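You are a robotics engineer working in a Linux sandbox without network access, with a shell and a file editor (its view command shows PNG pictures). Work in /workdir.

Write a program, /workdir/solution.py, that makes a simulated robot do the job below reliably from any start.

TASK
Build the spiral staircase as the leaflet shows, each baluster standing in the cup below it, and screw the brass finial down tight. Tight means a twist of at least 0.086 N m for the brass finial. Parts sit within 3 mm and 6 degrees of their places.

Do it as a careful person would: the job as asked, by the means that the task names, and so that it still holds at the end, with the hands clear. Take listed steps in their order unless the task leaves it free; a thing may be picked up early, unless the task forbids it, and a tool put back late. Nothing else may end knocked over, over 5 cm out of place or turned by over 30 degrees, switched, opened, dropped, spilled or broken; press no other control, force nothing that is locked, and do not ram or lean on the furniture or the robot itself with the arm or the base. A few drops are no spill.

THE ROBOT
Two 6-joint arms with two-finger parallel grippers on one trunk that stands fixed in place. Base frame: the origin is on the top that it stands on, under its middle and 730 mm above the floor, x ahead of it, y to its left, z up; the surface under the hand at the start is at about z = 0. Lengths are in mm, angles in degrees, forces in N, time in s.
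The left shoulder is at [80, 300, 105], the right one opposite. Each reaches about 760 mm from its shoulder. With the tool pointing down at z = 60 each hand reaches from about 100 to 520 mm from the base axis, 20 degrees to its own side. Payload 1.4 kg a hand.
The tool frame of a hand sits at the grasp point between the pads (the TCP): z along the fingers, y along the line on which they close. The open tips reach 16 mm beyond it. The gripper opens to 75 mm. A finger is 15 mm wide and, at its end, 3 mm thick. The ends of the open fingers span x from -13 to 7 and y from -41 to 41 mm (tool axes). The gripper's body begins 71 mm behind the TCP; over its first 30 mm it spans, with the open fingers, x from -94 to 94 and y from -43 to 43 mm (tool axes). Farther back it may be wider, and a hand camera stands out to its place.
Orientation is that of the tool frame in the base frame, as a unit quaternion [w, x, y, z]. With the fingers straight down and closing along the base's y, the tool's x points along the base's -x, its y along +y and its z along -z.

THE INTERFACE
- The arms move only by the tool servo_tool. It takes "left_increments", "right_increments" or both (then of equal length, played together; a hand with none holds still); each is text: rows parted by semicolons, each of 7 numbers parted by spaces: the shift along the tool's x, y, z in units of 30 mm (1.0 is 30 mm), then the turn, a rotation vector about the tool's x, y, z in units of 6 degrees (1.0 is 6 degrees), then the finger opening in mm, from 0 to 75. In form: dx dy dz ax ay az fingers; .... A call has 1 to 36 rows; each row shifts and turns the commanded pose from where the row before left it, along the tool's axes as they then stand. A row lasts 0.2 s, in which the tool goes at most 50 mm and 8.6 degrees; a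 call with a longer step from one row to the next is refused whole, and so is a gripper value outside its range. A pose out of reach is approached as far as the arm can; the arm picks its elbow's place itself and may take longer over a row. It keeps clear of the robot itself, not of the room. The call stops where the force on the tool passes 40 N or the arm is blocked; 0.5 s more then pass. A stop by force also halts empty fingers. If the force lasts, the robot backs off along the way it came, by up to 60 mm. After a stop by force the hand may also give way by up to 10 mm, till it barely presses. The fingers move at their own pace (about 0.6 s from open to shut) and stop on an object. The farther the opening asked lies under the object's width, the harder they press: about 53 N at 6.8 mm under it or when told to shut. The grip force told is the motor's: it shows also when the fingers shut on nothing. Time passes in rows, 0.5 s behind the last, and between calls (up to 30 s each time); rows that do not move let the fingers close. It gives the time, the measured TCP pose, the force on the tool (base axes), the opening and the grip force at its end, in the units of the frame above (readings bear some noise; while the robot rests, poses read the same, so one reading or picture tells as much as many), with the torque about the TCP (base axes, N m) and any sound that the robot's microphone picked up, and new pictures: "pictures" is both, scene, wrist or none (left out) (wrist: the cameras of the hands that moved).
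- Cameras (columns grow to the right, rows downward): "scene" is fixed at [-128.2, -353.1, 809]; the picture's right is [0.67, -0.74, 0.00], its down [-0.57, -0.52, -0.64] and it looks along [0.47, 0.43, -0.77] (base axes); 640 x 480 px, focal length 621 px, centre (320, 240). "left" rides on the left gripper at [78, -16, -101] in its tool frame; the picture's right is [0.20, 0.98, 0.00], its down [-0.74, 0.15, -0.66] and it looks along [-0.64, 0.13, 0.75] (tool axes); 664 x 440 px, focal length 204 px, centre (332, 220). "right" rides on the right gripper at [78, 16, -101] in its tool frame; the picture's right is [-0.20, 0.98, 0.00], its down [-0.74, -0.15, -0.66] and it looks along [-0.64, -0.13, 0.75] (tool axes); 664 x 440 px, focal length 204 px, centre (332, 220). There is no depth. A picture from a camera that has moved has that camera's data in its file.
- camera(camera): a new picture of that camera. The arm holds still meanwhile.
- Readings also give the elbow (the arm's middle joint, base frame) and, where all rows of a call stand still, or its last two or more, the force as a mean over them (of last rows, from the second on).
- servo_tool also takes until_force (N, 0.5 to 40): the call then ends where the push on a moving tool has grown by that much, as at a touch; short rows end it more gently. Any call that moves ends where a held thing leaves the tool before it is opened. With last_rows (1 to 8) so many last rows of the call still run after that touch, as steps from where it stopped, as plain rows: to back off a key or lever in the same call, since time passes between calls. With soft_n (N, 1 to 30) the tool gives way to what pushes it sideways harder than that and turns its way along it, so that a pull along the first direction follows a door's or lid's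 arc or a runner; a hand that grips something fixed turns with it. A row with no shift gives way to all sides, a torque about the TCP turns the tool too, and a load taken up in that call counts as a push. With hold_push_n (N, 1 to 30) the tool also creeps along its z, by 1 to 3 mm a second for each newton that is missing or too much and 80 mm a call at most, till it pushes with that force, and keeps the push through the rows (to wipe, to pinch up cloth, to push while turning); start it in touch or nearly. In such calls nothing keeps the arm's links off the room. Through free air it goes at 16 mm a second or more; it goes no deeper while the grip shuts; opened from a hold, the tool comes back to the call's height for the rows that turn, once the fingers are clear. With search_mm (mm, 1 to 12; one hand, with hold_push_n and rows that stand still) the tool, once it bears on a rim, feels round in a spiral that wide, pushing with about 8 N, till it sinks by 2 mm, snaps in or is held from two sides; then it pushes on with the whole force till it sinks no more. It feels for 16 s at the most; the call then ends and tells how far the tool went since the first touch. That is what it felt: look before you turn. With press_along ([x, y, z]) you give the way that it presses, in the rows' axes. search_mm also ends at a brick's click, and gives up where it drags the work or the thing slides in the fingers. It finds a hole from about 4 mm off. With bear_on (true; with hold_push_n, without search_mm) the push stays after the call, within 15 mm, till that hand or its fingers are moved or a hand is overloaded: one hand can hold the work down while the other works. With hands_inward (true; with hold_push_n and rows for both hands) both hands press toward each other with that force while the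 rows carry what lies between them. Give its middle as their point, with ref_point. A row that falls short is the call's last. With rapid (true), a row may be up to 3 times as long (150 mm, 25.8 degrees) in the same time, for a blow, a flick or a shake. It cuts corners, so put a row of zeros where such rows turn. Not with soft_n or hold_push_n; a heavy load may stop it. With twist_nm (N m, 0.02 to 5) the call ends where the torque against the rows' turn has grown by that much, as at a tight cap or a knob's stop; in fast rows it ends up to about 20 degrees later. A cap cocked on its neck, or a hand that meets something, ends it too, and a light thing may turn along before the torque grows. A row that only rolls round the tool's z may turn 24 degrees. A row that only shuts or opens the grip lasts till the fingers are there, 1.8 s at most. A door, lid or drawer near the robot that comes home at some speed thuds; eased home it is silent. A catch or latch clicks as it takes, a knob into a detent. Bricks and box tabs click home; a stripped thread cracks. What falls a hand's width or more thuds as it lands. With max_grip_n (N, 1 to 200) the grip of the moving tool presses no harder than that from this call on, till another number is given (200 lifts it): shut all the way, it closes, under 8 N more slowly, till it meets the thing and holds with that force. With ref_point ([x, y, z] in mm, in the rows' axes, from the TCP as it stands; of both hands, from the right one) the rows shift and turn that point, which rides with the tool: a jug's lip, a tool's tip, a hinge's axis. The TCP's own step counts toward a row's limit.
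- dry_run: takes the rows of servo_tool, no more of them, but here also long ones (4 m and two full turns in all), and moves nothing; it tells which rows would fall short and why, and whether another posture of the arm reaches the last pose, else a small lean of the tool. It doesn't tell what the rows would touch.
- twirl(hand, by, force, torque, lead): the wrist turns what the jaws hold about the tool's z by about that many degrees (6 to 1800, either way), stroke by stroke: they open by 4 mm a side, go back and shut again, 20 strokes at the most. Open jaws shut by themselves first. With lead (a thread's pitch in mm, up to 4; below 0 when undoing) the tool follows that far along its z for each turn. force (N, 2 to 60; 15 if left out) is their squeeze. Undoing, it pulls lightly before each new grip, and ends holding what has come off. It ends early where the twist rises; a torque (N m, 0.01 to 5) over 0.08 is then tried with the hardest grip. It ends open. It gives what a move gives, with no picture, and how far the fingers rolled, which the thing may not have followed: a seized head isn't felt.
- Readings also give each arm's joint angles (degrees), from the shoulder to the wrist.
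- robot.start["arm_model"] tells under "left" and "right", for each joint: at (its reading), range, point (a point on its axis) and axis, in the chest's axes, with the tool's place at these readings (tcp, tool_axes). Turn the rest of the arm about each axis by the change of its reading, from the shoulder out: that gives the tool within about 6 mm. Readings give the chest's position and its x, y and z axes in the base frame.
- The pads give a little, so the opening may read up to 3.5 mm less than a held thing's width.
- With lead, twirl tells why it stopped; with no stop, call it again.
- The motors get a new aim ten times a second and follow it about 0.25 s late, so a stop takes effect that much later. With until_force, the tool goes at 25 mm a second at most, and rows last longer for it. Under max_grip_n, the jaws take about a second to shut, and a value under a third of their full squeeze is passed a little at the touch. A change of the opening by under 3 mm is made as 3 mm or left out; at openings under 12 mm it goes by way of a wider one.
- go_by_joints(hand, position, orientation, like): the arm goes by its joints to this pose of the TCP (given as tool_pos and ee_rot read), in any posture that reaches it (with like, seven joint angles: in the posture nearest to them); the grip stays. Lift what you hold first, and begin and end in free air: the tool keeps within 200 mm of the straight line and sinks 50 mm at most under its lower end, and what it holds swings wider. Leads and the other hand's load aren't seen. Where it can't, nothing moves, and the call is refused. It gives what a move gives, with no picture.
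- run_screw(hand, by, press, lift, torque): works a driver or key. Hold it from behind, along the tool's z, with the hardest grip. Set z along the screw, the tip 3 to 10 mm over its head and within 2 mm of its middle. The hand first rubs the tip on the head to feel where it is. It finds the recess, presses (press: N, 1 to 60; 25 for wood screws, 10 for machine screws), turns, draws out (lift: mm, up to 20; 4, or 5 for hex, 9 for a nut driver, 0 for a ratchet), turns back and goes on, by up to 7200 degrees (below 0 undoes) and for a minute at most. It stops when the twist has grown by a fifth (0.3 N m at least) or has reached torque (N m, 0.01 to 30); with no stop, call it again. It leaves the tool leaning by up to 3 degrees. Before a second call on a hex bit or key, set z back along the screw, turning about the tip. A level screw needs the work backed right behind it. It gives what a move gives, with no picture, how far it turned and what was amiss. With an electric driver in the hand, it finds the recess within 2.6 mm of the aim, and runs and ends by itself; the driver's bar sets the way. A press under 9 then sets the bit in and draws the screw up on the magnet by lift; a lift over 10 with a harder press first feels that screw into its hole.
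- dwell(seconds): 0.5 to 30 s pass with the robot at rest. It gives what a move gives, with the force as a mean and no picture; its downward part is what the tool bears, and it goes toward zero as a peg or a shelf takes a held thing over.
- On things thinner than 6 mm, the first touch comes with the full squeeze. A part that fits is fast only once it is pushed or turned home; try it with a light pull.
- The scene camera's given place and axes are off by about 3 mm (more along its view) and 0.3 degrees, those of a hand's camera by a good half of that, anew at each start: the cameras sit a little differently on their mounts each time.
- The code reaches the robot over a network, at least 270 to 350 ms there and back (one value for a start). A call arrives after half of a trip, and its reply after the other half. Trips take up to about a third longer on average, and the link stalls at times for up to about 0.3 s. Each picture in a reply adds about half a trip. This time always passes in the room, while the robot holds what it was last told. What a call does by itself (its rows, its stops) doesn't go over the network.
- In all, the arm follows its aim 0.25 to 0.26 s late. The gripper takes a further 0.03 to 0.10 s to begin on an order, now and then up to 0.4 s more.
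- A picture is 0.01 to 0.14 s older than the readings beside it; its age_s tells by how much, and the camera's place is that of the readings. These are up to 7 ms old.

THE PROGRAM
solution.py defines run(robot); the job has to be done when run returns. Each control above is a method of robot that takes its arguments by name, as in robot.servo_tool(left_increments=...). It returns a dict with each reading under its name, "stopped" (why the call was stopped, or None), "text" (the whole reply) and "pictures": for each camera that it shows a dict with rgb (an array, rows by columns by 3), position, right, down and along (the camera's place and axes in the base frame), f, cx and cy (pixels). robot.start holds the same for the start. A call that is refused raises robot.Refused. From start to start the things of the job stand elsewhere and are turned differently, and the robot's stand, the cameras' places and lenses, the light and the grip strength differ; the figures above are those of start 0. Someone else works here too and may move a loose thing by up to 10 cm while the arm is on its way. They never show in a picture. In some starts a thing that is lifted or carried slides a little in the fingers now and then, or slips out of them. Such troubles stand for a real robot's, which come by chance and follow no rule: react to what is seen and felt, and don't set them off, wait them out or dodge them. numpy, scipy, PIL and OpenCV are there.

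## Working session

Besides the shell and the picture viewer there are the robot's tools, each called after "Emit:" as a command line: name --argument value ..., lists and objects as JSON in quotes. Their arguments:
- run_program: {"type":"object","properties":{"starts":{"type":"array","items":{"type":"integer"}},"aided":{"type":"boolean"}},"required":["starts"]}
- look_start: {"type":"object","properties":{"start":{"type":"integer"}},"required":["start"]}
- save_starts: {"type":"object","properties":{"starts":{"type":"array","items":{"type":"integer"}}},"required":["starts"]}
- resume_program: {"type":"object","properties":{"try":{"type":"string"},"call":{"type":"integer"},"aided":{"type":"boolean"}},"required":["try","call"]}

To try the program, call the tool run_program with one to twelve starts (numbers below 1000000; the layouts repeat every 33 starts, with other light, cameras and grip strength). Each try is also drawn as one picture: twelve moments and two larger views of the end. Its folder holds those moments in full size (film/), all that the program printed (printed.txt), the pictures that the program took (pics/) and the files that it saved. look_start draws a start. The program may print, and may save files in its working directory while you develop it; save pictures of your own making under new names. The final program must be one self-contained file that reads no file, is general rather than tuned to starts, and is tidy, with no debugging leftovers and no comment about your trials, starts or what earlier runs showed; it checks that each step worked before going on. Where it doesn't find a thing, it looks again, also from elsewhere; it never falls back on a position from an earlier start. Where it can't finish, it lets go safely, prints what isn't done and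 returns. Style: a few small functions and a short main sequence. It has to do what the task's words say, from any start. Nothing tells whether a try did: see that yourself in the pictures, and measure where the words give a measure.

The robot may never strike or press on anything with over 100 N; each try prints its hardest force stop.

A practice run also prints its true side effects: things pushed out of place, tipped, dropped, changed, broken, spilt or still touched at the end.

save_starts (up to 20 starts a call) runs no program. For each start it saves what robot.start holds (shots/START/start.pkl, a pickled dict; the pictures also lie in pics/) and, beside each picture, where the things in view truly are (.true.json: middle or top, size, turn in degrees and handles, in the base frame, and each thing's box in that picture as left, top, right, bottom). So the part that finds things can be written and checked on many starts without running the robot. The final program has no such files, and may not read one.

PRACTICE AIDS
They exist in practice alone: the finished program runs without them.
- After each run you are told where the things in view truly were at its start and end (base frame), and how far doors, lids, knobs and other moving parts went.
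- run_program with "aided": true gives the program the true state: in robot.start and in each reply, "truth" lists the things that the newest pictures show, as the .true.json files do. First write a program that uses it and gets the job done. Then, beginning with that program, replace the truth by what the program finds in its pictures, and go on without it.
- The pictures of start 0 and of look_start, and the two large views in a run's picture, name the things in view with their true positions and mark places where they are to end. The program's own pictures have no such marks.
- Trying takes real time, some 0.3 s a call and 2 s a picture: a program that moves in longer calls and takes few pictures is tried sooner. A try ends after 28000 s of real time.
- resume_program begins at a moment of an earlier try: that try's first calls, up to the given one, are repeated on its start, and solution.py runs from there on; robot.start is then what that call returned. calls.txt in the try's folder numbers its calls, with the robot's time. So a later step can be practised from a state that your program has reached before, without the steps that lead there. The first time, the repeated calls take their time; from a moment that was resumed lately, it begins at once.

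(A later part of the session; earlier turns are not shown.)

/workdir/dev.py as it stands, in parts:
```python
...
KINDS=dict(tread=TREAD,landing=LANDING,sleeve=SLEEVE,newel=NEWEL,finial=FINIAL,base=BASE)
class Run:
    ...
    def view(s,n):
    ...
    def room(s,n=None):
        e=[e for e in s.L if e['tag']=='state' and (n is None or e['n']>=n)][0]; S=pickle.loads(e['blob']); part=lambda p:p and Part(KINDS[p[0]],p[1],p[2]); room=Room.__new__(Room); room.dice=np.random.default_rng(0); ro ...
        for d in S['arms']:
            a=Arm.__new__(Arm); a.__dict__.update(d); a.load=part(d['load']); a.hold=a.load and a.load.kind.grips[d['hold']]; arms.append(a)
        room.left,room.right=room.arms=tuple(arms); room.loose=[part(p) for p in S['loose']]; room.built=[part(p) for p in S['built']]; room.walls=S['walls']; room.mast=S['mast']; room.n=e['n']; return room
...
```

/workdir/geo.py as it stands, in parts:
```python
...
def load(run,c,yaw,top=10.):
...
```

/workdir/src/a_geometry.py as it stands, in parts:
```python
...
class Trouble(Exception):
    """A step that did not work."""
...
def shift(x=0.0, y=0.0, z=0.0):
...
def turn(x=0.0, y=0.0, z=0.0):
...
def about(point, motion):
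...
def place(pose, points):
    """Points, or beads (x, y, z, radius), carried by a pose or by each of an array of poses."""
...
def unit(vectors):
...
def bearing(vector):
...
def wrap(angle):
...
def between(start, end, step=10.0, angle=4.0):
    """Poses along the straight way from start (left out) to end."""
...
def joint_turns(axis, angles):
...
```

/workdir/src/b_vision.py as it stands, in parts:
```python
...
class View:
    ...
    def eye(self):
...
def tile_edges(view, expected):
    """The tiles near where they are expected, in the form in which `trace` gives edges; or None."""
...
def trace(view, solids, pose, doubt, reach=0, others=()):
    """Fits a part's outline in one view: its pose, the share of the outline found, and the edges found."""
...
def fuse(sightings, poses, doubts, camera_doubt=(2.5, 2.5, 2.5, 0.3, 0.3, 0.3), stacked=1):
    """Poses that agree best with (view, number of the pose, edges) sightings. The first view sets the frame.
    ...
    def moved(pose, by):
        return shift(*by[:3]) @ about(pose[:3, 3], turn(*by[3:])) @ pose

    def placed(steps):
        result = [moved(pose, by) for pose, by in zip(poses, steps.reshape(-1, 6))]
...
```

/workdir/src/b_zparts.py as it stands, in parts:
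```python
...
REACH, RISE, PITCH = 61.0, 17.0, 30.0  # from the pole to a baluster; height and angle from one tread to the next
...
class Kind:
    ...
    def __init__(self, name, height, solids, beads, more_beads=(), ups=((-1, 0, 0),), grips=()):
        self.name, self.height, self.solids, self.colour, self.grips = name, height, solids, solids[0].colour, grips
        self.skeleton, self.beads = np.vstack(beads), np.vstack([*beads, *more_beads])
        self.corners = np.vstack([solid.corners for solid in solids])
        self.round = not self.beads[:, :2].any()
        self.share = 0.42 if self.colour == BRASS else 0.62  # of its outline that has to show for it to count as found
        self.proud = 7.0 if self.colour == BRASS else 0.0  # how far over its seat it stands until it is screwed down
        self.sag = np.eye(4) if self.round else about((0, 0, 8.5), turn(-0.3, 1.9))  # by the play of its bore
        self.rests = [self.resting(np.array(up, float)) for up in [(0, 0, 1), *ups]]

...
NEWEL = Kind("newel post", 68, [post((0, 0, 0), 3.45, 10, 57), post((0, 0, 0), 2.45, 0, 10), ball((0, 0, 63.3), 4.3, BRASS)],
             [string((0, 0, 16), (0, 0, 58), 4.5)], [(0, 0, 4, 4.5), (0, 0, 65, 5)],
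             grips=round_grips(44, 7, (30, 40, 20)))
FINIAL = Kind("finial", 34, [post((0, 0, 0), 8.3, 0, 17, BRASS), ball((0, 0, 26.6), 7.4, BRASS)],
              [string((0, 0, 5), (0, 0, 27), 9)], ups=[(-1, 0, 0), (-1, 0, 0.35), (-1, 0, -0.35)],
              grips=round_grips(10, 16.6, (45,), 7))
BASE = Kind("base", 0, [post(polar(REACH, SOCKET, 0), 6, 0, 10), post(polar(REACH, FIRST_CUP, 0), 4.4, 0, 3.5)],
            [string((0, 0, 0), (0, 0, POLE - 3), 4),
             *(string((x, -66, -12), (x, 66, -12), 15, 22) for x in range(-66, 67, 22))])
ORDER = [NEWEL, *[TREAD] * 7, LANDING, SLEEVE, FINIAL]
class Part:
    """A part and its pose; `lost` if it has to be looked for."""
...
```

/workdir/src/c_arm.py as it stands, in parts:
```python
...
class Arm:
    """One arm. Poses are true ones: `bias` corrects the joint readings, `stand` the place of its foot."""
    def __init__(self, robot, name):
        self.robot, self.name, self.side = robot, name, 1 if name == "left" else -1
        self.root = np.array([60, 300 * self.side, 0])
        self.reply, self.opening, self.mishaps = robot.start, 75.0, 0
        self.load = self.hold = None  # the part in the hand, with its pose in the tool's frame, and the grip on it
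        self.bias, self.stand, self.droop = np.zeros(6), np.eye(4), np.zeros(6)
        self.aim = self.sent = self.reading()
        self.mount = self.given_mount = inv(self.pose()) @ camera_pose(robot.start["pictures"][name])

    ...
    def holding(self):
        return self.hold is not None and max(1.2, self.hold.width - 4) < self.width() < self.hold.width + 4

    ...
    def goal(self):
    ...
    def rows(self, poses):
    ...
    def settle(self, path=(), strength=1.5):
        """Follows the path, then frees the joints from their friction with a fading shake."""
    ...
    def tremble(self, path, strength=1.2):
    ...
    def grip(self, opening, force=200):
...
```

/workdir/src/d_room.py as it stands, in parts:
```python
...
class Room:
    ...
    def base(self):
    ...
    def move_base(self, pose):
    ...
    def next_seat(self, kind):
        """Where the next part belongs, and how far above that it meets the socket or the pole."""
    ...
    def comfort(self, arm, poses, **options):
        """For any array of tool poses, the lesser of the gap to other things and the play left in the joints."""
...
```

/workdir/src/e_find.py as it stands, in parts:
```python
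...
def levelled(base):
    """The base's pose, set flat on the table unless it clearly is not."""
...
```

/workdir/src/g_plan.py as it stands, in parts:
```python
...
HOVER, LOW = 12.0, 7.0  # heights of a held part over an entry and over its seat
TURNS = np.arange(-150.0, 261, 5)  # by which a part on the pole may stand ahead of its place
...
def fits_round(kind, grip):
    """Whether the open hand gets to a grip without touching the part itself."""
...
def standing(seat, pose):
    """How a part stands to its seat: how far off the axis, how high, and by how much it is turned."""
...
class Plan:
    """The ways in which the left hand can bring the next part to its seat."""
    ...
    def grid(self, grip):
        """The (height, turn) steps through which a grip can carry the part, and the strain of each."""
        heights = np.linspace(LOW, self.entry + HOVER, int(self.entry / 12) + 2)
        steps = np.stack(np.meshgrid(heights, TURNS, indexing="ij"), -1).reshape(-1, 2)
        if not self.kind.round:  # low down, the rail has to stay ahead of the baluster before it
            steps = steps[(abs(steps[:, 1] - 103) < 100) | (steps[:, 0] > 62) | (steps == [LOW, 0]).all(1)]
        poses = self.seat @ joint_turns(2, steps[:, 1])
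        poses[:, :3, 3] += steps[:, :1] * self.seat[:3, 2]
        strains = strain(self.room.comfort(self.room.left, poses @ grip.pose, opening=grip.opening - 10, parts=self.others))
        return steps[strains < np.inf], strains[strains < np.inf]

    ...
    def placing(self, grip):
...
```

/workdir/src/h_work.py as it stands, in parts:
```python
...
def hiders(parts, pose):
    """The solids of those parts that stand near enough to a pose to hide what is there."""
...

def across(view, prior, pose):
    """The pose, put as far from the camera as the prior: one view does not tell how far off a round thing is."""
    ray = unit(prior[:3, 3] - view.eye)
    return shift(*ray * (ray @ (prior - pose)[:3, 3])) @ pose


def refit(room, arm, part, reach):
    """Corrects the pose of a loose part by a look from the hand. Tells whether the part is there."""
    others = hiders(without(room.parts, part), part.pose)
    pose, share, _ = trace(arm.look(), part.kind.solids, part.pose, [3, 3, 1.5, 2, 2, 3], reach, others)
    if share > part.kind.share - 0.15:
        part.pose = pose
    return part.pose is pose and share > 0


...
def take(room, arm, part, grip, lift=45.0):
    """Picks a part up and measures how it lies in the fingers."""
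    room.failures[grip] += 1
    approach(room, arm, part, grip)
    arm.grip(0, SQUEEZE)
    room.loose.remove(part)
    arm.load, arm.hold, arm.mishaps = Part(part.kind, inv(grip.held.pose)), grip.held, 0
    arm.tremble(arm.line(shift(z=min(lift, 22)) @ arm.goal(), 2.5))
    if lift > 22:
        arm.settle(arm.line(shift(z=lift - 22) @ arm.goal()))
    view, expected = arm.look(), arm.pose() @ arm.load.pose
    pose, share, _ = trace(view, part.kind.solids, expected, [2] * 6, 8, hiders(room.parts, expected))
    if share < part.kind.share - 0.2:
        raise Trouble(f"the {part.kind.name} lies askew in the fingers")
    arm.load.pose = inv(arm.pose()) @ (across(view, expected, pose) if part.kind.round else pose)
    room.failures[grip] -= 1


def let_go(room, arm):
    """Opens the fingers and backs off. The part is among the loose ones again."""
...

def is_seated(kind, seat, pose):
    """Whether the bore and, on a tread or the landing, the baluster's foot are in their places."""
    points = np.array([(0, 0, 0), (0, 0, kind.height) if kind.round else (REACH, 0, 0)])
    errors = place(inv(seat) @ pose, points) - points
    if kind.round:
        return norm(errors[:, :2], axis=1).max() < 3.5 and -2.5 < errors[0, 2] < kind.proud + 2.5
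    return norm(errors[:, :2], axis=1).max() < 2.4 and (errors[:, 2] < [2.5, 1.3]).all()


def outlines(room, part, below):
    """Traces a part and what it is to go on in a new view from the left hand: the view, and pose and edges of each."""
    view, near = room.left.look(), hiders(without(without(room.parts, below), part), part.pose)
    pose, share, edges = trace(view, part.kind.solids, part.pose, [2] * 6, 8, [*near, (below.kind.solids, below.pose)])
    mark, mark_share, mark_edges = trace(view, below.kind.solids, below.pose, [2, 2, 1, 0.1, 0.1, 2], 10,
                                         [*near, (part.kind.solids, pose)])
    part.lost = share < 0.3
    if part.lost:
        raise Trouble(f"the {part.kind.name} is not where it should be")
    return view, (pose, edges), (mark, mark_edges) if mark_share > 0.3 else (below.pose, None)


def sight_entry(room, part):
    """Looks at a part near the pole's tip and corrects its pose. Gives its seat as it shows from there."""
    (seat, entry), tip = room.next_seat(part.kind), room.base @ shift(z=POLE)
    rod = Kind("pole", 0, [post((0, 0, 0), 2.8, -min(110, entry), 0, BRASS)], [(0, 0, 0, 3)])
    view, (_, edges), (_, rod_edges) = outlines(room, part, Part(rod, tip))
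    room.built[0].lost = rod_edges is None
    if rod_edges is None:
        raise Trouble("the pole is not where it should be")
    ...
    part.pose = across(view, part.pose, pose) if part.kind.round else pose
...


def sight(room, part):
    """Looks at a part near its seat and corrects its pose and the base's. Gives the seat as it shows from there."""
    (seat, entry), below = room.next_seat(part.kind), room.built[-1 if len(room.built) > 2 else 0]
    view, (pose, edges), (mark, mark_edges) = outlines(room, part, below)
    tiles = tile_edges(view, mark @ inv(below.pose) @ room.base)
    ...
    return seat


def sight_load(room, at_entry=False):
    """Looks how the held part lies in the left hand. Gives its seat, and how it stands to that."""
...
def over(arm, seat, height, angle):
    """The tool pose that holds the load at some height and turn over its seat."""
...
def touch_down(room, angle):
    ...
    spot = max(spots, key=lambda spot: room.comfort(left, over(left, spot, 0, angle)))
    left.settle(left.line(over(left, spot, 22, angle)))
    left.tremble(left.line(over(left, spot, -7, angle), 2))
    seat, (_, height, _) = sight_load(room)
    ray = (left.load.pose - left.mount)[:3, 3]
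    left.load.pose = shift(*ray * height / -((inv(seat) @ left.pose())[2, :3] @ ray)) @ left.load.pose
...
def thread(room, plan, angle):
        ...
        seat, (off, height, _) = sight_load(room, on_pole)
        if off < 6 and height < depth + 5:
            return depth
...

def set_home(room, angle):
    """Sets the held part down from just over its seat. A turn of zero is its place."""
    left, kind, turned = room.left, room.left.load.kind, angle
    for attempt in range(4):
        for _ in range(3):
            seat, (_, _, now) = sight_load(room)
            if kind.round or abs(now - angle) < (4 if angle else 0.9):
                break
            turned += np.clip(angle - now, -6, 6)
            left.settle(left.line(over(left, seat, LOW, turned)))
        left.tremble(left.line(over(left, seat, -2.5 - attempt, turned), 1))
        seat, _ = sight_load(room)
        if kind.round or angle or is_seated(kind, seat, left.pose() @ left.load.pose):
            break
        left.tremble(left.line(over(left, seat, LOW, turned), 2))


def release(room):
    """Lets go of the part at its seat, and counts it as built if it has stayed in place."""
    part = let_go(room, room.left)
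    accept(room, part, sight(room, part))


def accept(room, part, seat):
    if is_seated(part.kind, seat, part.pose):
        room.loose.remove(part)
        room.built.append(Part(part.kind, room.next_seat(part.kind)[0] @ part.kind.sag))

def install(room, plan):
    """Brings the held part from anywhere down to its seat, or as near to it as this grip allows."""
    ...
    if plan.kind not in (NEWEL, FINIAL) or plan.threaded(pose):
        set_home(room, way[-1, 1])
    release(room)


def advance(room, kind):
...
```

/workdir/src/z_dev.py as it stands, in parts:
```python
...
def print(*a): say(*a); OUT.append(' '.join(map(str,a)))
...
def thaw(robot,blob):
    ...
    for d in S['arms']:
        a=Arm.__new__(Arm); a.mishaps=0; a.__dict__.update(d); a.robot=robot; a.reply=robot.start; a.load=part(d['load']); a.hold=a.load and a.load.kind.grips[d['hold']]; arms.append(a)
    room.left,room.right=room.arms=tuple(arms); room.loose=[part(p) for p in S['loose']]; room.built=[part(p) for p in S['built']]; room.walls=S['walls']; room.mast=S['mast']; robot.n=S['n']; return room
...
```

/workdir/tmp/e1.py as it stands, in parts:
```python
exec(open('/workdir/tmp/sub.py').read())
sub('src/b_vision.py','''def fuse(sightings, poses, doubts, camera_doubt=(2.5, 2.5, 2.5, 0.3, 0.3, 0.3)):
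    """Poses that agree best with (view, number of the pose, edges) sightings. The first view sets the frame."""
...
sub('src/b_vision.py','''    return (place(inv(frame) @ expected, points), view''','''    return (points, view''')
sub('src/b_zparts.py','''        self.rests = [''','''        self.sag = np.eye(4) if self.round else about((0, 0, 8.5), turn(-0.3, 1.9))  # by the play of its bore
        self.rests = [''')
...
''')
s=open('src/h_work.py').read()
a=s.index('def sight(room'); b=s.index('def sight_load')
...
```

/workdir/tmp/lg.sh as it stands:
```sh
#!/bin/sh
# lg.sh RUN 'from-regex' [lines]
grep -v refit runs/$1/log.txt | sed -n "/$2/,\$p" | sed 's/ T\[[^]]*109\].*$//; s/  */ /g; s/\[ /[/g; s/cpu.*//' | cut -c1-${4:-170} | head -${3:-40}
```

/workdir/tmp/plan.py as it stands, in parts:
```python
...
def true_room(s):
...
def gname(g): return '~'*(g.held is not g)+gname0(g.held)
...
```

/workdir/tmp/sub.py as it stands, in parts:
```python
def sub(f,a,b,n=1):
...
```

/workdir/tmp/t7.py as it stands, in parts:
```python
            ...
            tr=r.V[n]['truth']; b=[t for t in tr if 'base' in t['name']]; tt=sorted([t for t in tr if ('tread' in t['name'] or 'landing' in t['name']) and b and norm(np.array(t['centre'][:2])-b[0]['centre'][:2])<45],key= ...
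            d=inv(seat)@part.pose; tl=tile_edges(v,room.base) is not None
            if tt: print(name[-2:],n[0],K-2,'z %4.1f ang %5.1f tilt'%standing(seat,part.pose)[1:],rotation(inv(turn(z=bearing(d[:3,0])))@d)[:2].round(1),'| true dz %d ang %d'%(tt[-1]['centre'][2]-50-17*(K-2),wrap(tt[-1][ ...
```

```bash
cd /workdir; export OMP_NUM_THREADS=1; cat > tmp/t8.py <<'E'
exec(open('/workdir/dev.py').read())
import collections
OUT=collections.defaultdict(list)
for name in sys.argv[1:]:
    r=Run(name); K=None; home=False
    for line in open(r.dir+'/log.txt'):
        w=line.split()
        if len(w)>3 and w[2]=='STEP': K=int(w[3]); n0=int(w[0]); home=False; cnt=0
        if len(w)>3 and w[2]=='take': g=w[-2]
        if len(w)>3 and w[2]=='set_home': home=True
        if len(w)>3 and w[2]=='sight' and K>=2 and home:
            cnt+=1
            if cnt>4: continue
            n=(int(w[0]),'left'); T=[e for e in r.T if e['n']==n]; room=r.room(n0); kind=KINDS[T[0]['kind']]
            below=room.built[-1 if K>2 else 0]; room.move_base(T[1]['prior']@inv(below.pose)@room.base)
            old=room.built; room.built=old[:2]
            for p in old[2:]: room.built.append(Part(p.kind,room.next_seat(p.kind)[0]@p.kind.sag))
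            room.loose=[p for p in room.loose if norm((p.pose-room.base)[:2,3])>20]
            v=r.view(n); room.left.look=lambda:v; part=Part(kind,T[0]['prior'])
            try: seat=sight(room,part)
            except Trouble as e: print(n,e); continue
            tr=r.V[n]['truth']; b=[t for t in tr if 'base' in t['name']]; tt=sorted([t for t in tr if ('tread' in t['name'] or 'landing' in t['name']) and b and norm(np.array(t['centre'][:2])-b[0]['centre'][:2])<45],key=lambda t:t['centre'][2])
            if len(tt)<min(2,K-1): continue
            _,z,a=standing(seat,part.pose)
            OUT[name[-2:],K-2,g].append('%4.1f/%4.1f'%(a-wrap(tt[-1]['yaw']-(tt[-2]['yaw']+30 if len(tt)>1 and K>2 else b[0]['yaw']-75)),place(part.pose,(29.5,6.4,36.5))[2]-seat[2,3]-(tt[-1]['centre'][2]-14-17*(K-2))))
for k,v in OUT.items(): print(*k,*v[:7])
E
python tmp/t8.py 028_start26 028_start0 028_start3 028_start7 028_start14 | cut -c1-120
```

```text
26 0 -102/35  0.4/ 0.1  0.1/-0.2
26 1 78/60 -1.2/-0.6 -0.9/ 0.0
26 1 78/5 -0.2/-1.0 -0.5/ 0.1
26 2 78/40 -0.0/-1.0  0.1/-0.3  0.0/-0.7  1.5/-1.0
26 3 78/40  0.2/-0.1 -0.7/-0.5  1.0/-0.8  0.3/ 0.0
26 3 78/35  0.1/-0.1  0.5/-0.6  0.8/-0.1  0.4/-0.4
26 4 78/35 -0.6/-0.2  0.0/ 0.0 -0.4/ 0.3 -1.1/ 0.5 -0.2/ 0.5 -0.1/-0.1 -0.4/ 0.2
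26 4 78/20 -0.9/ 0.3 -0.8/ 0.7 -0.9/ 0.9 -1.6/ 0.5
26 5 78/35  0.1/ 0.2 -0.6/ 0.4 -0.7/ 0.4 -0.2/ 0.2
26 5 78/50 -0.6/-0.4 -0.2/-0.4 -0.3/ 0.5  0.3/-0.6 -1.3/-0.4 -0.4/-0.1 -0.4/-0.3
26 5 78/40 -2.2/ 0.3 -1.0/-0.1 -0.9/-0.3 -1.3/ 0.0  0.0/-0.0 -0.9/-0.3 -0.3/-0.3
t0 0 78/35  1.2/-0.7  1.4/-0.5 -0.0/-0.3
t0 1 78/50 -0.2/-0.9 -1.1/-0.9
t0 2 78/50 -0.6/-0.4 -0.8/-0.4 -0.3/-1.0 -1.2/-0.6
t0 3 78/50 -1.6/ 0.1 -2.1/ 0.6 -0.3/-0.6 -3.8/ 0.7 -1.4/ 0.6 -3.3/ 0.3 -0.2/-0.8
t0 3 78/40 -0.1/ 0.3  1.4/-1.1 -0.5/ 0.2  0.9/-1.0
t0 4 -102/35 -0.5/ 0.5  0.3/-0.2
t0 4 b-65/58 -0.4/-0.0 -1.1/-0.5 -1.1/-0.1 -0.0/ 0.9  0.1/ 0.3  0.5/-0.4  0.1/-0.5
t3 0 -102/35  0.0/-0.6  0.1/ 0.2
t3 1 78/40  0.6/-1.1  0.1/-0.6
t3 2 78/35 -0.1/-0.2  0.3/-0.9  0.2/ 0.0  0.1/-0.4
t3 3 ~78/50 -1.4/ 0.1 -1.0/-0.3 -0.5/-0.6 -1.3/ 0.0
t3 3 78/20 -0.4/ 0.5  0.2/-0.2 -0.1/ 0.1 -0.1/-0.1
t3 4 ~78/50 -0.9/ 4.9 -4.8/ 7.7  0.6/ 5.7 -1.3/ 8.2
t7 0 78/35  0.9/-0.7  0.3/-0.3
t7 1 78/50 -0.8/-1.2 -0.1/-0.3  0.3/-0.9  0.9/-0.7  0.5/-1.1  2.8/-0.9
t7 1 78/20 -0.4/-0.6 -0.2/-0.2
t7 2 78/35 -0.5/-0.7  0.1/-0.4 -0.3/ 0.0  0.6/-0.8
t7 3 78/50 -2.1/-0.2 -0.4/ 0.1 -0.8/ 0.1 -0.1/-0.3
t7 3 78/20  0.9/ 0.1 -0.2/-0.4 -0.6/-0.1  0.4/-0.3
14 0 78/35 -1.6/ 0.1 -1.2/-0.2
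14 1 78/50 -0.8/-0.9  2.2/-1.5
14 1 78/40  0.6/-0.3  1.2/-1.9
14 2 78/50 -1.7/-0.6 -1.8/-0.7 -1.9/-0.0 -0.7/-0.4
14 3 h-195/-20 -0.1/-1.6 -0.0/ 0.1  0.2/-1.5  0.7/-1.4
14 4 78/60 -0.9/-0.0 -1.3/-0.8 -2.3/-0.2 -1.1/-0.4 -0.4/-0.4 -0.8/ 0.1 -0.6/-0.6
14 4 78/50 -1.7/ 0.2  0.0/-0.0 -3.1/ 0.3 -1.5/ 0.6
```

```bash
cd /workdir; for s in 0 3 7 14 25; do grep -E 'accept.*newel|take .*newel' -A1 runs/028_start$s/log.txt | grep -E 'accept|take' | sed 's/  */ /g' | cut -c1-150; done; tmp/lg.sh 028_start25 'take .*newel' 24 140; cat tmp/fin.py
```

```text
 96 242 take left newel@[244. 72. 4.] 0/40 45
 127 356 accept True [0.2 0.2 0.4] [ 0.8 -0.3 70.1] newel [313.6 139. 48.9] y-13 T[313 137 48] y-128 t0 Ln0.78 Lb1.00
 87 215 take left newel@[248. 474. 3.] ~0/40 45
 119 324 accept True [ 0.2 0.9 -0.9] [ 0.3 -0.9 70.1] newel [330.7 537.2 47.4] y1 T[325 530 48] y-160 t1 Ln0.81 Lb1.00
 89 217 take left newel@[243. 71. 3.] 0/40 45
 156 428 accept False [-0.4 -4.7 -2.9] [ 1.2 -0.3 70.1] newel [333.5 133.3 45.4] y-21 T[329 135 48] y-121 t1 Ln0.86 Lb0.87
 156 428 take left newel@[334. 134. 11.] ~0/40 7.0
 188 513 accept True [ 0.4 0.9 -0.1] [-0.1 -0.4 70.7] newel [339.3 132.7 48.2] y-20 T[339 134 48] y-135 t0 Ln0.83 Lb0.93
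 90 225 take left newel@[246. 70. 5.] 0/40 45
 124 344 accept False [ 0. -2. -1.1] [ 1.6 -0.1 85.1] newel [332.3 140.3 46.9] y-4 T[330 139 48] y-124 t3 Ln0.86 Lb1.00
 124 344 take left newel@[333. 141. 13.] 0/40 7.0
 171 470 accept False [ 0. -3.1 0.5] [ 0.4 -0.5 85.2] newel [331.9 140.4 48.3] y-4 T[331 140 48] y-133 t0 Ln0.80 Lb1.00
 171 470 take left newel@[332. 140. 14.] 0/40 7.0
 189 514 accept True [ 0.2 -2.3 0.1] [ 0.3 1.4 89.7] newel [333. 139.5 48.4] y0 T[331 139 48] y-133 t1 Ln0.85 Lb1.00
 166 477 take left newel@[234. 265. 4.] ~0/20 45
 219 628 accept False [2.2 1. 2. ] [ 1.7 6.6 159.9] newel [429.5 386.8 50. ] y-20 T[455 381 25] y-110 t103 Ln0.44 Lb0.86
 219 628 take left newel@[431. 389. 16.] b0/60 7.0
 263 765 take left newel@[471. 502. 4.] ~b0/60 45
 166 477 take left newel@[234. 265. 4.] ~0/20 45
 179 509 took hand[-4.2 0.8 -3.8][-0.2 3.9 0.4] w6.6 Ln0.85
 179 509 STEP 1 newel post 
 179 509 thread 160.0
 182 521 touch_down 160.0
 183 521 sight [0.5 0.2 21.5] a160.2 hand[-4.2 0.9 -3.7][0.2 4.8 0.6] w6.6 lag[0.3 -0.4 -0.4] Ln0.95 Lb0.90 base [414.4 332.8]
 186 532 sight [-3.9 18.5 -4.7] a159.9 hand[-4.2 0.9 -3.7][0.3 5.4 0.8] w6.6 lag[1. -1.5 2.2] Ln0.97 Lb0.92 base [414.6 333. ]
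 189 541 sight [-1.9 -0.8 22.7] a160.2 hand[-8.7 0.1 1.1][0.2 4.7 0.9] w6.6 lag[1.4 -0.1 0.8] Ln0.97 Lb0.86 base [414.1 332.3]
 193 552 sight [1.6 0.6 11.1] a160.2 hand[-9.5 0.1 0.5][0.5 4.1 1.1] w6.6 lag[-0. -0.4 -3.2] Ln0.88 Lb0.93 base [414.7 332.6]
 196 560 sight [-1.6 0.3 17.4] a160.1 hand[-7.4 0.6 2.3][0.9 5.5 1.3] w6.6 lag[-0.9 -0. 0.4] Ln0.95 Lb0.86 base [414.2 332.6]
 201 578 sight [-1.7 1.5 8.9] a160.2 hand[-6.8 0.7 2.8][1.2 5.8 1.4] w6.6 lag[0.4 -1.5 8.7] Ln1.00 Lb0.85 base [414. 332.4]
 204 586 sight [-0.9 0.9 19.1] a160.3 hand[-6.9 0.6 2.7][1. 5.8 1.6] w6.6 lag[0.8 -0.8 0.9] Ln0.95 Lb0.90 base [414.8 332.6]
 206 590 sight [-1.5 0.8 15.5] a160.2 hand[-6.9 0.7 2.8][1.1 6. 1.8] w6.6 lag[-1.1 -0.2 0.2] Ln0.92 Lb0.85 base [414.2 332.8]
 208 598 sight [-2.6 0.8 8.6] a160.4 hand[-7. 0.7 2.7][1.2 6.3 1.9] w6.6 lag[-0.3 0.2 9.2] Ln1.00 Lb0.85 base [413.9 333.4]
 210 603 sight [-1.2 1. 18.4] a160.3 hand[-7.2 0.6 2.5][0.9 6.5 2.1] w6.6 lag[-0.4 -0.1 0.8] Ln0.95 Lb0.90 base [414.4 333.2]
 214 614 sight [1. -0.7 16.5] a160.1 hand[-7.2 0.6 2.4][1. 6.8 2.2] w6.6 lag[1. -0.3 1.7] Ln0.97 Lb0.87 base [414.6 332.8]
 216 622 sight [2.1 0.2 2.3] a160.0 hand[-7. 0.9 2.7][1.4 6.9 2.3] w6.6 lag[-0.7 -0.5 2.8] Ln1.00 Lb0.87 base [414.7 333.1]
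 219 628 accept False [2.2 1. 2. ] [1.7 6.6 159.9] newel [429.5 386.8 50. ] y-20 T[455 381 25] y-110 t103 Ln0.44 Lb0.86
 219 628 STEP 1 newel post 
 219 628 take left newel@[431. 389. 16.] b0/60 7.0
 223 639 Trouble: the newel post is not where it was.
 223 639 steady left
 224 641 steady right
 225 642 STEP 1 newel post 
import sys; A=sys.argv[1:]; sys.argv=sys.argv[:1]
exec(open('tmp/plan.py').read())
for s in map(int,A):
    room=true_room(s); room.loose=[p for p in room.loose if p.kind is FINIAL]
    for kind in ORDER[:-1]: room.built.append(Part(kind,room.next_seat(kind)[0]))
    plan=Plan(room,FINIAL,room.built); c=[(gname(g),plan.placing(g)) for g in plan.grips]
    room.built.append(Part(FINIAL,room.next_seat(FINIAL)[0]))
    try: n=len(orbit(room))
    except Trouble: n=0
    print(s,room.base[:2,3].round(),round(bearing(room.base[:3,0])),'orbit',n,' '.join('%s:%.0f'%x for x in c if x[1]<np.inf),[p.pose[:2,3].round() for p in room.loose],flush=True)
```

```bash
cd /workdir; export OMP_NUM_THREADS=1; cat tmp/plan.py; cat > tmp/fin2.py <<'E'
import sys; A=sys.argv[1:]; sys.argv=sys.argv[:1]
exec(open('tmp/plan.py').read())
for s in map(int,A):
    room=true_room(s); room.loose=[p for p in room.loose if p.kind is FINIAL]
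    for kind in ORDER[:-1]: room.built.append(Part(kind,room.next_seat(kind)[0]@kind.sag))
    plan=Plan(room,FINIAL,room.built); print(s,room.base[:2,3].round(),round(bearing(room.base[:3,0])),plan.entry)
    for i,g in enumerate(plan.grips):
        rel=plan.release[:,i]; st,sr=plan.grid(g)
        cs=[room.comfort(room.left,plan.seat@shift(z=h)@joint_turns(2,TURNS)@g.pose,opening=g.opening-10,parts=room.built).max() for h in (0,7,20)]
        print('  ',gname(g),'fits',fits_round(FINIAL,g),'rel %.0f n%d'%(rel.min(),(rel<np.inf).sum()),'grid',len(st),np.round(cs,1),'%.0f'%plan.placing(g))
E
python tmp/fin2.py 4 0 | cut -c1-150
```

```text
exec(open('dev.py').read())
CEN={'stair tread':(TREAD,(29.5,6.4,36.5)),'stair landing':(LANDING,(29.5,21,36.5)),'pole sleeve':(SLEEVE,(0,0,28)),'newel post':(NEWEL,(0,0,34)),'brass finial':(FINIAL,(0,0,17))}
def alltruth(s):
    T={}
    for f in glob.glob(f'shots/{s}/pics/*.true.json'):
        for t in json.load(open(f))['things']: T[t['name'],tuple(t['centre'])]=t
    return list(T.values())
def true_room(s):
    class R: start=pickle.load(open(f'shots/{s}/start.pkl','rb'))
    room=Room(R); T=alltruth(s); b=[t for t in T if t['name']=='tiled stair base'][0]
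    room.built=[Part(BASE,shift(*b['centre'][:2],DECK)@turn(z=b['yaw']))]
    sl=[t for t in T if 'sleeve' in t['name'] or 'newel' in t['name']]
    x0,y0=(sl[0]['centre'][0],sl[0]['centre'][1]+50*('newel' in sl[0]['name'])) if sl else (242,{6:120,25:320}[s])
    for t in T:
        if t['name'] in CEN:
            k,c=CEN[t['name']]
            if k.round: P=turn(z=t['yaw'] if k is not FINIAL else (s*97)%360)@turn(y=t['tilt'])
            else:
                r=rotation(k.rests[1]); P=turn(*unit(r)*t['tilt']); P=turn(z=t['yaw']-bearing(P[:3,0]))@P
            room.loose.append(Part(k,shift(*t['centre'])@P@shift(*-np.array(c))))
    e=y0-322; room.walls=[[(0,-1,0,y0+345)],[(-1,0,.2,x0+283),(0,-1,0,y0-140),(0,0,1,-275)],[(0,1,0,-(e-15)),(0,0,1,-88),(-1,0,0,x0+160)],[(-1,0,.2,x0+283),(0,1,0,-(e-25))],[(0,1,0,-e),(0,0,1,-20),(-1,0,0,x0-30)],[(0,1,0,-(e-150)),(0,0,1,-155),(-1,0,0,x0-30)]]
    for a in room.arms: a.aim=a.solve(tool(a.root+polar(180,20*a.side*(a.side<0),250),20*a.side*(a.side<0),35))
    return room
def gname(g): return '~'*(g.held is not g)+gname0(g.held)
def gname0(g): return '%s%.0f/%.0f'%('h' if g.width==17.7 else 'b' if g.cost else '',bearing(-g.pose[:3,0]) if abs(g.pose[2,2])>.99 else bearing(g.pose[:3,1])-90,np.degrees(np.arctan2(-g.pose[2,0],-g.pose[2,2])))
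if __name__=='__main__' and len(sys.argv)>1:
  for s in map(int,sys.argv[1:]):
    room=true_room(s); t0=time.time(); out=[]
    for kind in (NEWEL,*[TREAD]*7,LANDING,SLEEVE,FINIAL):
        parts=[p for p in room.loose if p.kind is kind]; note=''; pick=0
        for i in range(3*bool(parts)):
            plan=Plan(room,kind,room.parts); pick=plan.best_pick(parts)
            if pick: break
            (c,g,pose),arm,part=min([(plan.best_restaging(a,p),a,p) for a in room.arms for p in parts],key=lambda o:o[0][0])
            if not g: break
            note+=' S%s(%s)'%(arm.name[0],gname(g)); part.pose=pose
        if pick:
            part,g=pick; room.loose.remove(part); c,way=plan.way_down(g.held); d=0 if kind.round else way[-1,1]; note+=' %s d%d c%d'%(gname(g),d,c)
            for _ in range(4):
                if d:
                    part.pose=plan.seat@turn(z=d); plan=Plan(room,kind,room.parts); pk=plan.best_pick([part])
                    if not pk: note+='>FAIL'; break
                    g=pk[1]; d=plan.way_down(g,part.pose)[1][-1,1]; note+='>%s d%d'%(gname(g),d)
        elif pick is None: note+=' FAIL %s'%[p.middle()[:2].round() for p in parts]; room.loose.remove(parts[0])
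        else: note+=' -'
        room.built.append(Part(kind,room.next_seat(kind)[0])); out.append(kind.name[:2]+note)
    print(s,round(time.time()-t0),'|'.join(out),flush=True)
4 [354. 216.] -97 12.0
   0/45 fits True rel 14 n32 grid 105 [4.5 4.5 7.5] 23
   b0/60 fits True rel 24 n34 grid 107 [4.5 5.1 7.5] 28
   b0/75 fits True rel 24 n33 grid 105 [4.5 7.3 9.3] 26
   b0/90 fits True rel 24 n14 grid 93 [ 4.5  7.5 10. ] 26
   b0/105 fits True rel 24 n3 grid 49 [4.5 7.3 9.3] 26
   b0/120 fits True rel inf n0 grid 0 [-99. -99. -99.] inf
   b0/135 fits True rel inf n0 grid 0 [-166.4 -158.7 -142.4] inf
   b-180/-135 fits True rel inf n0 grid 0 [-159.1 -159.1 -153. ] inf
   b-180/-120 fits True rel inf n0 grid 0 [-141.2 -135.5 -123.6] inf
   b-180/-105 fits True rel inf n0 grid 0 [-99. -99. -99.] inf
   b-180/-90 fits True rel inf n0 grid 0 [-99. -99. -99.] inf
   b-180/-75 fits True rel 29 n2 grid 9 [ 5.3  7.5 10.2] 31
   b-180/-60 fits True rel 29 n3 grid 21 [ 5.5  7.5 10.5] 30
   b-180/-45 fits True rel 29 n5 grid 23 [ 5.4  7.5 10.4] 31
0 [373. 125.] -83 12.0
   0/45 fits True rel 14 n33 grid 107 [4.5 4.5 7.5] 23
   b0/60 fits True rel 24 n35 grid 111 [4.5 5.1 7.5] 28
   b0/75 fits True rel 24 n35 grid 111 [4.5 7.3 9.3] 26
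   b0/90 fits True rel 24 n9 grid 99 [ 4.5  7.5 10. ] 26
   b0/105 fits True rel 25 n2 grid 35 [4.5 7.3 9.3] 27
   b0/120 fits True rel inf n0 grid 0 [-99. -99. -99.] inf
   b0/135 fits True rel inf n0 grid 0 [-132.2 -126.9 -116.5] inf
   b-180/-135 fits True rel inf n0 grid 0 [-133.6 -131.  -125.9] inf
   b-180/-120 fits True rel inf n0 grid 0 [-108.4 -104.9  -99. ] inf
   b-180/-105 fits True rel inf n0 grid 0 [-99. -99. -99.] inf
   b-180/-90 fits True rel inf n0 grid 0 [-99. -99. -99.] inf
   b-180/-75 fits True rel 29 n1 grid 7 [ 5.3  7.5 10.2] 31
   b-180/-60 fits True rel 29 n3 grid 17 [ 5.5  7.5 10.5] 30
   b-180/-45 fits True rel 29 n5 grid 21 [ 5.4  7.5 10.4] 31
```

```bash
cd /workdir; cat src/e_find.py
```

```text
# ---------------------------------------------------------------- finding things in pictures

def presence(views, points, layer, doubt=0.2):
    """How well the views agree that there is something of a colour at each point."""
    total = 0
    for view in views:
        weight = np.minimum(1.5 * view.focal / norm(points - view.eye, axis=-1, keepdims=True), 1.2) ** 2
        total = total + weight * view.marks_at(points)
    return total[..., layer] / (total[..., FREE] + doubt)


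def woodiness(views, xs, ys):
    """How much like bare wood a rectangle of the table top looks, as rows of equal x."""
    return presence(views, np.stack(np.meshgrid(xs, ys, [0.0], indexing="ij"), -1)[:, :, 0], WOOD, 0.01)


def steepest(places, profile):
    """Where a profile falls most."""
    return places[6 + np.argmax(np.convolve(profile, np.repeat([-1, 1], 6), "valid"))]


def find_walls(views, base=None):
    """The wall at the left and, round the base, the two leaflets and the other kit, as convex bodies."""
    ys = np.arange(330.0, 1000, 4)
    across = woodiness(views, np.arange(120.0, 420, 10), ys).mean(0)
    walls = [[(0, -1, 0, ys[np.argmax(np.cumsum(across - np.percentile(across, 90) + 0.2))] - 8)]]
    if base is not None:
        x, y = base[:2, 3]
        xs = np.arange(x + 60, x + 290, 3)
        foot = min(steepest(xs, woodiness(views, xs, y + np.arange(side, side + 100, 5)).mean(1)) for side in (-80, 60)) - 5
        ys = np.arange(y + 30, y - 290, -3)
        end = steepest(ys, -woodiness(views, foot + np.arange(15, 40, 4), ys).mean(0))
        ys = np.arange(end - 100, end - 280, -4)
        kit = steepest(ys, woodiness(views, foot - np.arange(150, 290, 8), ys).mean(0))
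        face = (-1, 0, 0.22, foot)
        walls += [[face, (0, -1, 0, end - 5), (0, 0, 1, -275)], [face, (0, 1, 0, 55 - kit)],
                  *([(0, 1, 0, aside - kit), (-1, 0, 0, foot - front), (0, 0, 1, -height)]
                    for aside, front, height in ((0, 310, 20), (8, 125, 88), (150, 310, 155)))]
    return walls


def see_base(view, built):
    """The base's pose in a view, told from its half turn by the green things on it; or None."""
    pose = find_base(view)
    if pose is None:
        return None
    greens = np.vstack([polar(REACH, SOCKET, 6), polar(REACH, FIRST_CUP, 2),
                        *(place(inv(built[0].pose) @ part.pose, part.kind.skeleton[:, :3]) for part in built[1:4])])
    poses = np.array([pose, pose @ turn(z=180)])
    scores = presence([view], place(poses, greens), GREEN, 0.01).mean(1)
    return poses[scores.argmax()] if np.ptp(scores) > 0.2 else None


def levelled(base):
    """The base's pose, set flat on the table unless it clearly is not."""
    flat = shift(*base[:2, 3], DECK) @ turn(z=bearing(base[:3, 0]))
    return flat if base[2, 2] > np.cos(np.radians(1.2)) else base


def spots(views, middle, extent, kind, height):
    """The places at some height over the table where a part's colour shows most."""
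    steps = np.arange(-extent, extent, 3.0)
    grid = np.stack(np.meshgrid(middle[0] + steps, middle[1] + steps, [height]), -1)[:, :, 0]
    found = blur(presence(views, grid, kind.colour), 1)
    peaks = (found == cv2.dilate(found, np.ones((9, 9)))) & (found > 0.15)
    return grid[peaks][np.argsort(-found[peaks])]


def match(views, kind, origin, rests):
    """The pose near an origin in which a part's skeleton lies best on its colour, and how well."""
    poses = np.array([shift(*origin) @ joint_turns(2, np.arange(0, 360, 8)) @ rest for rest in rests]).reshape(-1, 4, 4)
    dice = np.random.default_rng(0)
    for size in (1, 1, 0.7, 0.5, 0.3, 0):
        scores = presence(views, place(poses, kind.skeleton[:, :3]), kind.colour).mean(1)
        best = poses[np.argsort(-scores)[:4]]
        poses = np.array([*best, *(shift(*dice.normal(0, [2, 2, 1.5]) * size) @ pose
                                   @ about(kind.skeleton[0, :3], turn(*dice.normal(0, 3.5 * size, 3) * [1, 1, not kind.round]))
                                   for pose in best for _ in range(40 * (size > 0)))])
    return best[0], scores.max()


def verify(views, kind, pose, others=()):
    """Refines a pose by the outline in the nearest views; also tells what share of the outline they show."""
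    middle = place(pose, kind.skeleton[:, :3])
    clear = [view.marks_at(middle)[:, FREE].mean() ** 3 / norm(view.eye - middle[0]) for view in views]
    fits = [(view, *trace(view, kind.solids, pose, [3] * 6, 6, others)) for view in np.take(views, np.argsort(clear)[:-6:-1])]
    fits = [fit for fit in sorted(fits, key=lambda fit: -fit[2])[:3] if fit[2] > 0.2]
    if len(fits) < 2:
        return pose, 0.0
    pose = fuse([(view, 0, edges) for view, _, _, edges in fits], [pose], [[4, 4, 4, 5, 5, 5]])[0]
    return pose, np.mean([fit[2] for fit in fits])


def find_parts(room, views, middle, extent, fallen=False):
    """Adds to the room those of the missing parts that the views show. fallen: they may lie on any side."""
    def taken(points):
        known = np.vstack([part.beads() for part in room.parts])
        return (norm(points[:, None, :3] - known[:, :3], axis=2) < known[:, 3] + 3).any(1)

    for kind in (LANDING, TREAD, SLEEVE, NEWEL, FINIAL):
        standing = kind in (SLEEVE, NEWEL) and not fallen
        rests = kind.rests if fallen else kind.rests[:1] if standing else kind.rests[1:] if kind is FINIAL else kind.rests[:2]
        places = spots(views, middle, extent, kind, 35 if standing else 10) if room.missing(kind) else np.empty((0, 3))
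        outside = np.min([plane_gaps(np.pad(places, ((0, 0), (0, 1)))[:, None], wall) for wall in room.walls], 0) > 0
        places = places[outside & ~taken(places)][:8 if kind.round else 26]
        guesses = [match(views, kind, [*spot[:2], 2], rests) for spot in places]
        fits = [(*verify(views, kind, pose), score) for pose, score in guesses if score > (0.65 if kind is FINIAL else 0.3)]
        for pose, share, score in sorted(fits, key=lambda fit: -fit[1] - fit[2] / 2):
            if room.missing(kind) and share > kind.share and taken(place(pose, kind.skeleton)).mean() < 0.4:
                room.loose.append(Part(kind, pose))
```

```bash
cd /workdir; export OMP_NUM_THREADS=1; cat > tmp/e2.py <<'E'
exec(open('/workdir/tmp/sub.py').read())
sub('src/b_vision.py','''        return shift(*by[:3]) @ about(pose[:3, 3], turn(*by[3:])) @ pose

    def placed''','''        return pose @ shift(*by[:3]) @ turn(*by[3:])

    def placed''')
sub('src/b_zparts.py','''        self.sag = np.eye(4) if self.round else about((0, 0, 8.5), turn(-0.3, 1.9))  # by the play of its bore
''','')
sub('src/g_plan.py','int(self.entry / 12) + 2','round(self.entry / 12) + 2')
sub('src/c_arm.py','max(1.2, self.hold.width - 4)','max(2, self.hold.width - 4)')
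sub('src/c_arm.py','self.reply, self.opening, self.mishaps = robot.start, 75.0, 0\n','self.reply, self.opening, self.mishaps = robot.start, 75.0, 0\n        self.farther = 0.0  # by how much the held part is farther from the camera than it seems\n')
s=open('src/h_work.py').read()
def swap(s,a,b,new):
    i=s.index(a); j=s.index(b,i); return s[:i]+new+s[j:]
s=swap(s,'def across(','def refit','''def in_hand(arm, view, edges):
    """The pose of the held part by its edges in a view. It turns most easily about the line between the pads."""
    (points, pixels, normals), meant = edges, inv(arm.hold.pose)
    hand = fuse([(view, 0, (place(meant, points), pixels, normals))], [arm.pose()], [[2, 1.5, 3, 1.5, 8, 1.5]])[0]
    return shift(*arm.farther * unit((hand @ meant)[:3, 3] - view.eye)) @ hand @ meant


''')
s=swap(s,'    arm.load, arm.hold, arm.mishaps = Part(part.kind','    arm.tremble','''    arm.load, arm.hold, arm.mishaps, arm.farther = Part(part.kind, inv(grip.held.pose)), grip.held, 0, 0.0
''')
s=swap(s,'    pose, share, _ = trace(view, part.kind.solids, expected','    room.failures[grip] -= 1','''    _, share, edges = trace(view, part.kind.solids, expected, [2, 2, 2, 3, 3, 3], 8, hiders(room.parts, expected))
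    if share < part.kind.share - 0.08:
        arm.mishaps += 1
        raise Trouble(f"the {part.kind.name} lies askew in the fingers")
    arm.load.pose = inv(arm.pose()) @ in_hand(arm, view, edges)
''')
s=swap(s,'def is_seated(','def outlines','')
s=s.replace('''        raise Trouble(f"the {part.kind.name} is not where it should be")
    return view, (pose, edges), (mark, mark_edges) if mark_share > 0.3 else (below.pose, None)
''','''        raise Trouble(f"the {part.kind.name} is not where it should be")
    part.pose = in_hand(room.left, view, edges) if room.left.load else pose
    return view, edges, *((mark, mark_edges) if mark_share > 0.3 else (below.pose, None))
''').replace('''"""Traces a part and what it is to go on in a new view from the left hand: the view, and pose and edges of each."""''','''"""Corrects a part's pose by a look from the left hand. Gives the view, its edges, and pose and edges of a part below it."""''')
s=swap(s,'    view, (_, edges), (_, rod_edges)','def sight(room','''    view, _, found, edges = outlines(room, part, Part(rod, tip))
    room.built[0].lost = edges is None
    if edges is None:
        raise Trouble("the pole is not where it should be")
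    aside, ray = (found - tip)[:3, 3], unit(tip[:3, 3] - view.eye)
    return shift(*aside - ray * (ray @ aside)) @ seat  # one view does not tell how far off the pole is


''')
s=swap(s,'    view, (pose, edges), (mark, mark_edges) = outlines','def sight_load','''    view, edges, mark, mark_edges = outlines(room, part, below)
    tiles = tile_edges(view, mark @ inv(below.pose) @ room.base)
    room.built[0].lost = tiles is None and mark_edges is None and part.kind is NEWEL
    if room.built[0].lost:
        raise Trouble("the base is not where it should be")
    off, height, angle = standing(mark @ inv(below.pose) @ seat, part.pose)
    threaded = off < 6 and height < entry - 1
    sightings = [(view, index, found) for index, found in enumerate((tiles, mark_edges, edges)[:2 + threaded]) if found is not None]
    if sightings:
        poses = [room.base, below.pose, seat @ shift(z=height) @ turn(z=angle)]
        doubts = [[2, 2, 1, 0.3, 0.3, 2], [0.1, 0.1, 0.1, 0.2, 0.2, 0.1 if below.kind is BASE else 2], [0.3, 0.3, 3, 2, 2, 3]]
        base, mark, pose = fuse(sightings, poses, doubts, stacked=3)
        part.pose, seat = pose if threaded else part.pose, mark @ inv(below.pose) @ seat
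        room.move_base(levelled(base))
    return seat


''')
s=swap(s,'    ray = (left.load.pose - left.mount)','    left.settle(left.line(over(left, spot, 22, angle)))\n\n\ndef thread','''    ray = unit((left.load.pose - left.mount)[:3, 3])
    farther = height / -((inv(seat) @ left.pose())[2, :3] @ ray)
    left.load.pose, left.farther = shift(*farther * ray) @ left.load.pose, left.farther + farther
''')
s=s.replace("if off < 6 and height < depth + 5:","if off < 6 and -4 < height < depth + 5:")
s=swap(s,'def set_home','def install','''def set_home(room, angle):
    """Sets the held part down from just over its seat. At a turn of zero, the baluster's foot feels for its cup."""
    left, kind = room.left, room.left.load.kind
    for _ in range(3):
        seat, (_, _, now) = sight_load(room)
        turned = standing(seat, left.goal() @ left.load.pose)[2] + np.clip(wrap(angle - now), -8, 8)
        if kind.round or abs(now - angle) < 2.5:
            break
        left.settle(left.line(over(left, seat, LOW, turned)))
    feel = 0 if angle or kind.round else 1.2
    ahead, behind = (over(left, seat, kind.proud - 2.5, turned + aside) for aside in (feel, -feel))
    left.tremble(left.rows([*between(left.goal(), ahead, 1), *between(ahead, behind, 0.5)]))


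def accept(room, part, seat):
    """Counts a part as built if its bore and, on a tread or the landing, the baluster's foot are in their places."""
    kind, first = part.kind, len(room.built) == 2
    sag = np.eye(4) if kind.round else about((0, 0, RISE / 2), turn(-1, 0.3) if first else turn(-0.3, 1.9))
    (off, height, angle), tilt = standing(seat, part.pose), (inv(seat @ sag) @ part.pose)[2]
    in_cup = tilt[2] > 0.996 if kind.round else abs(angle) < 3.9 and REACH * tilt[0] + height / 2 < 1.8
    if off < 3 and -3.5 < height < kind.proud + 3.5 and in_cup:
        room.loose.remove(part)
        room.built.append(Part(kind, room.next_seat(kind)[0] @ sag))


''')
s=s.replace('''        set_home(room, way[-1, 1])
    release(room)
''','''        set_home(room, way[-1, 1])
    part = let_go(room, left)
    accept(room, part, sight(room, part))
''')
open('src/h_work.py','w').write(s)
sub('src/z_dev.py','a.mishaps=0;','a.mishaps=0; a.farther=0;')
sub('dev.py','a=Arm.__new__(Arm); a.__dict__','a=Arm.__new__(Arm); a.farther=0; a.__dict__')
for f in ('tmp/t7.py','tmp/t8.py'):
    sub(f,"@p.kind.sag","@about((0,0,8.5),turn(-1,.3) if len(room.built)==2 else turn(-.3,1.9))")
sub('tmp/t7.py',"v=r.view(n);","v=r.view(n); room.left.load=None;")
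sub('tmp/t7.py',"d=inv(seat)@part.pose;","d=inv(seat)@part.pose; room.loose.append(part); accept(room,part,seat); w[3]=str(part not in room.loose);")
sub('tmp/t8.py',"v=r.view(n);","v=r.view(n); room.left.reply={'left_joint angles':np.insert(v.joints,2,0)};")
sub('tmp/fin2.py',"@kind.sag","")
E
python tmp/e2.py; python tmp/t7.py 028_start26 028_start0 028_start7 028_start14 | awk '{print $1,$2,$3,$5,$7,$(NF-4),$(NF-3),$(NF-2),$(NF-1),$NF}' | sed 's/true//;s/tiles//' | paste - - - | cut -c1-150
```

```text
Traceback (most recent call last):
  File "/workdir/tmp/e2.py", line 104, in <module>
    sub('dev.py','a=Arm.__new__(Arm); a.__dict__','a=Arm.__new__(Arm); a.farther=0; a.__dict__')
    ~~~^^^^^^^^^^^^^^^^^^^^^^^^^^^^^^^^^^^^^^^^^^^^^^^^^^^^^^^^^^^^^^^^^^^^^^^^^^^^^^^^^^^^^^^^^
  File "<string>", line 3, in sub
FileNotFoundError: [Errno 2] No such file or directory: '/workdir/src/dev.py'
Traceback (most recent call last):
  File "/workdir/tmp/t7.py", line 15, in <module>
    try: seat=sight(room,part)
              ~~~~~^^^^^^^^^^^
  File "/workdir/src/h_work.py", line 130, in sight
    view, edges, mark, mark_edges = outlines(room, part, below)
                                    ~~~~~~~~^^^^^^^^^^^^^^^^^^^
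  File "/workdir/src/h_work.py", line 111, in outlines
    part.pose = in_hand(room.left, view, edges) if room.left.load else pose
                ~~~~~~~^^^^^^^^^^^^^^^^^^^^^^^^
  File "/workdir/src/h_work.py", line 14, in in_hand
    hand = fuse([(view, 0, (place(meant, points), pixels, normals))], [arm.pose()], [[2, 1.5, 3, 1.5, 8, 1.5]])[0]
                                                                       ~~~~~~~~^^
  File "/workdir/src/c_arm.py", line 38, in pose
    return self.frames(self.reading())[-1]
                       ~~~~~~~~~~~~^^
  File "/workdir/src/c_arm.py", line 26, in reading
    return np.delete(self.reply[self.name + "_joint angles"], 2)
                     ^^^^^^^^^^
AttributeError: 'Arm' object has no attribute 'reply'
```

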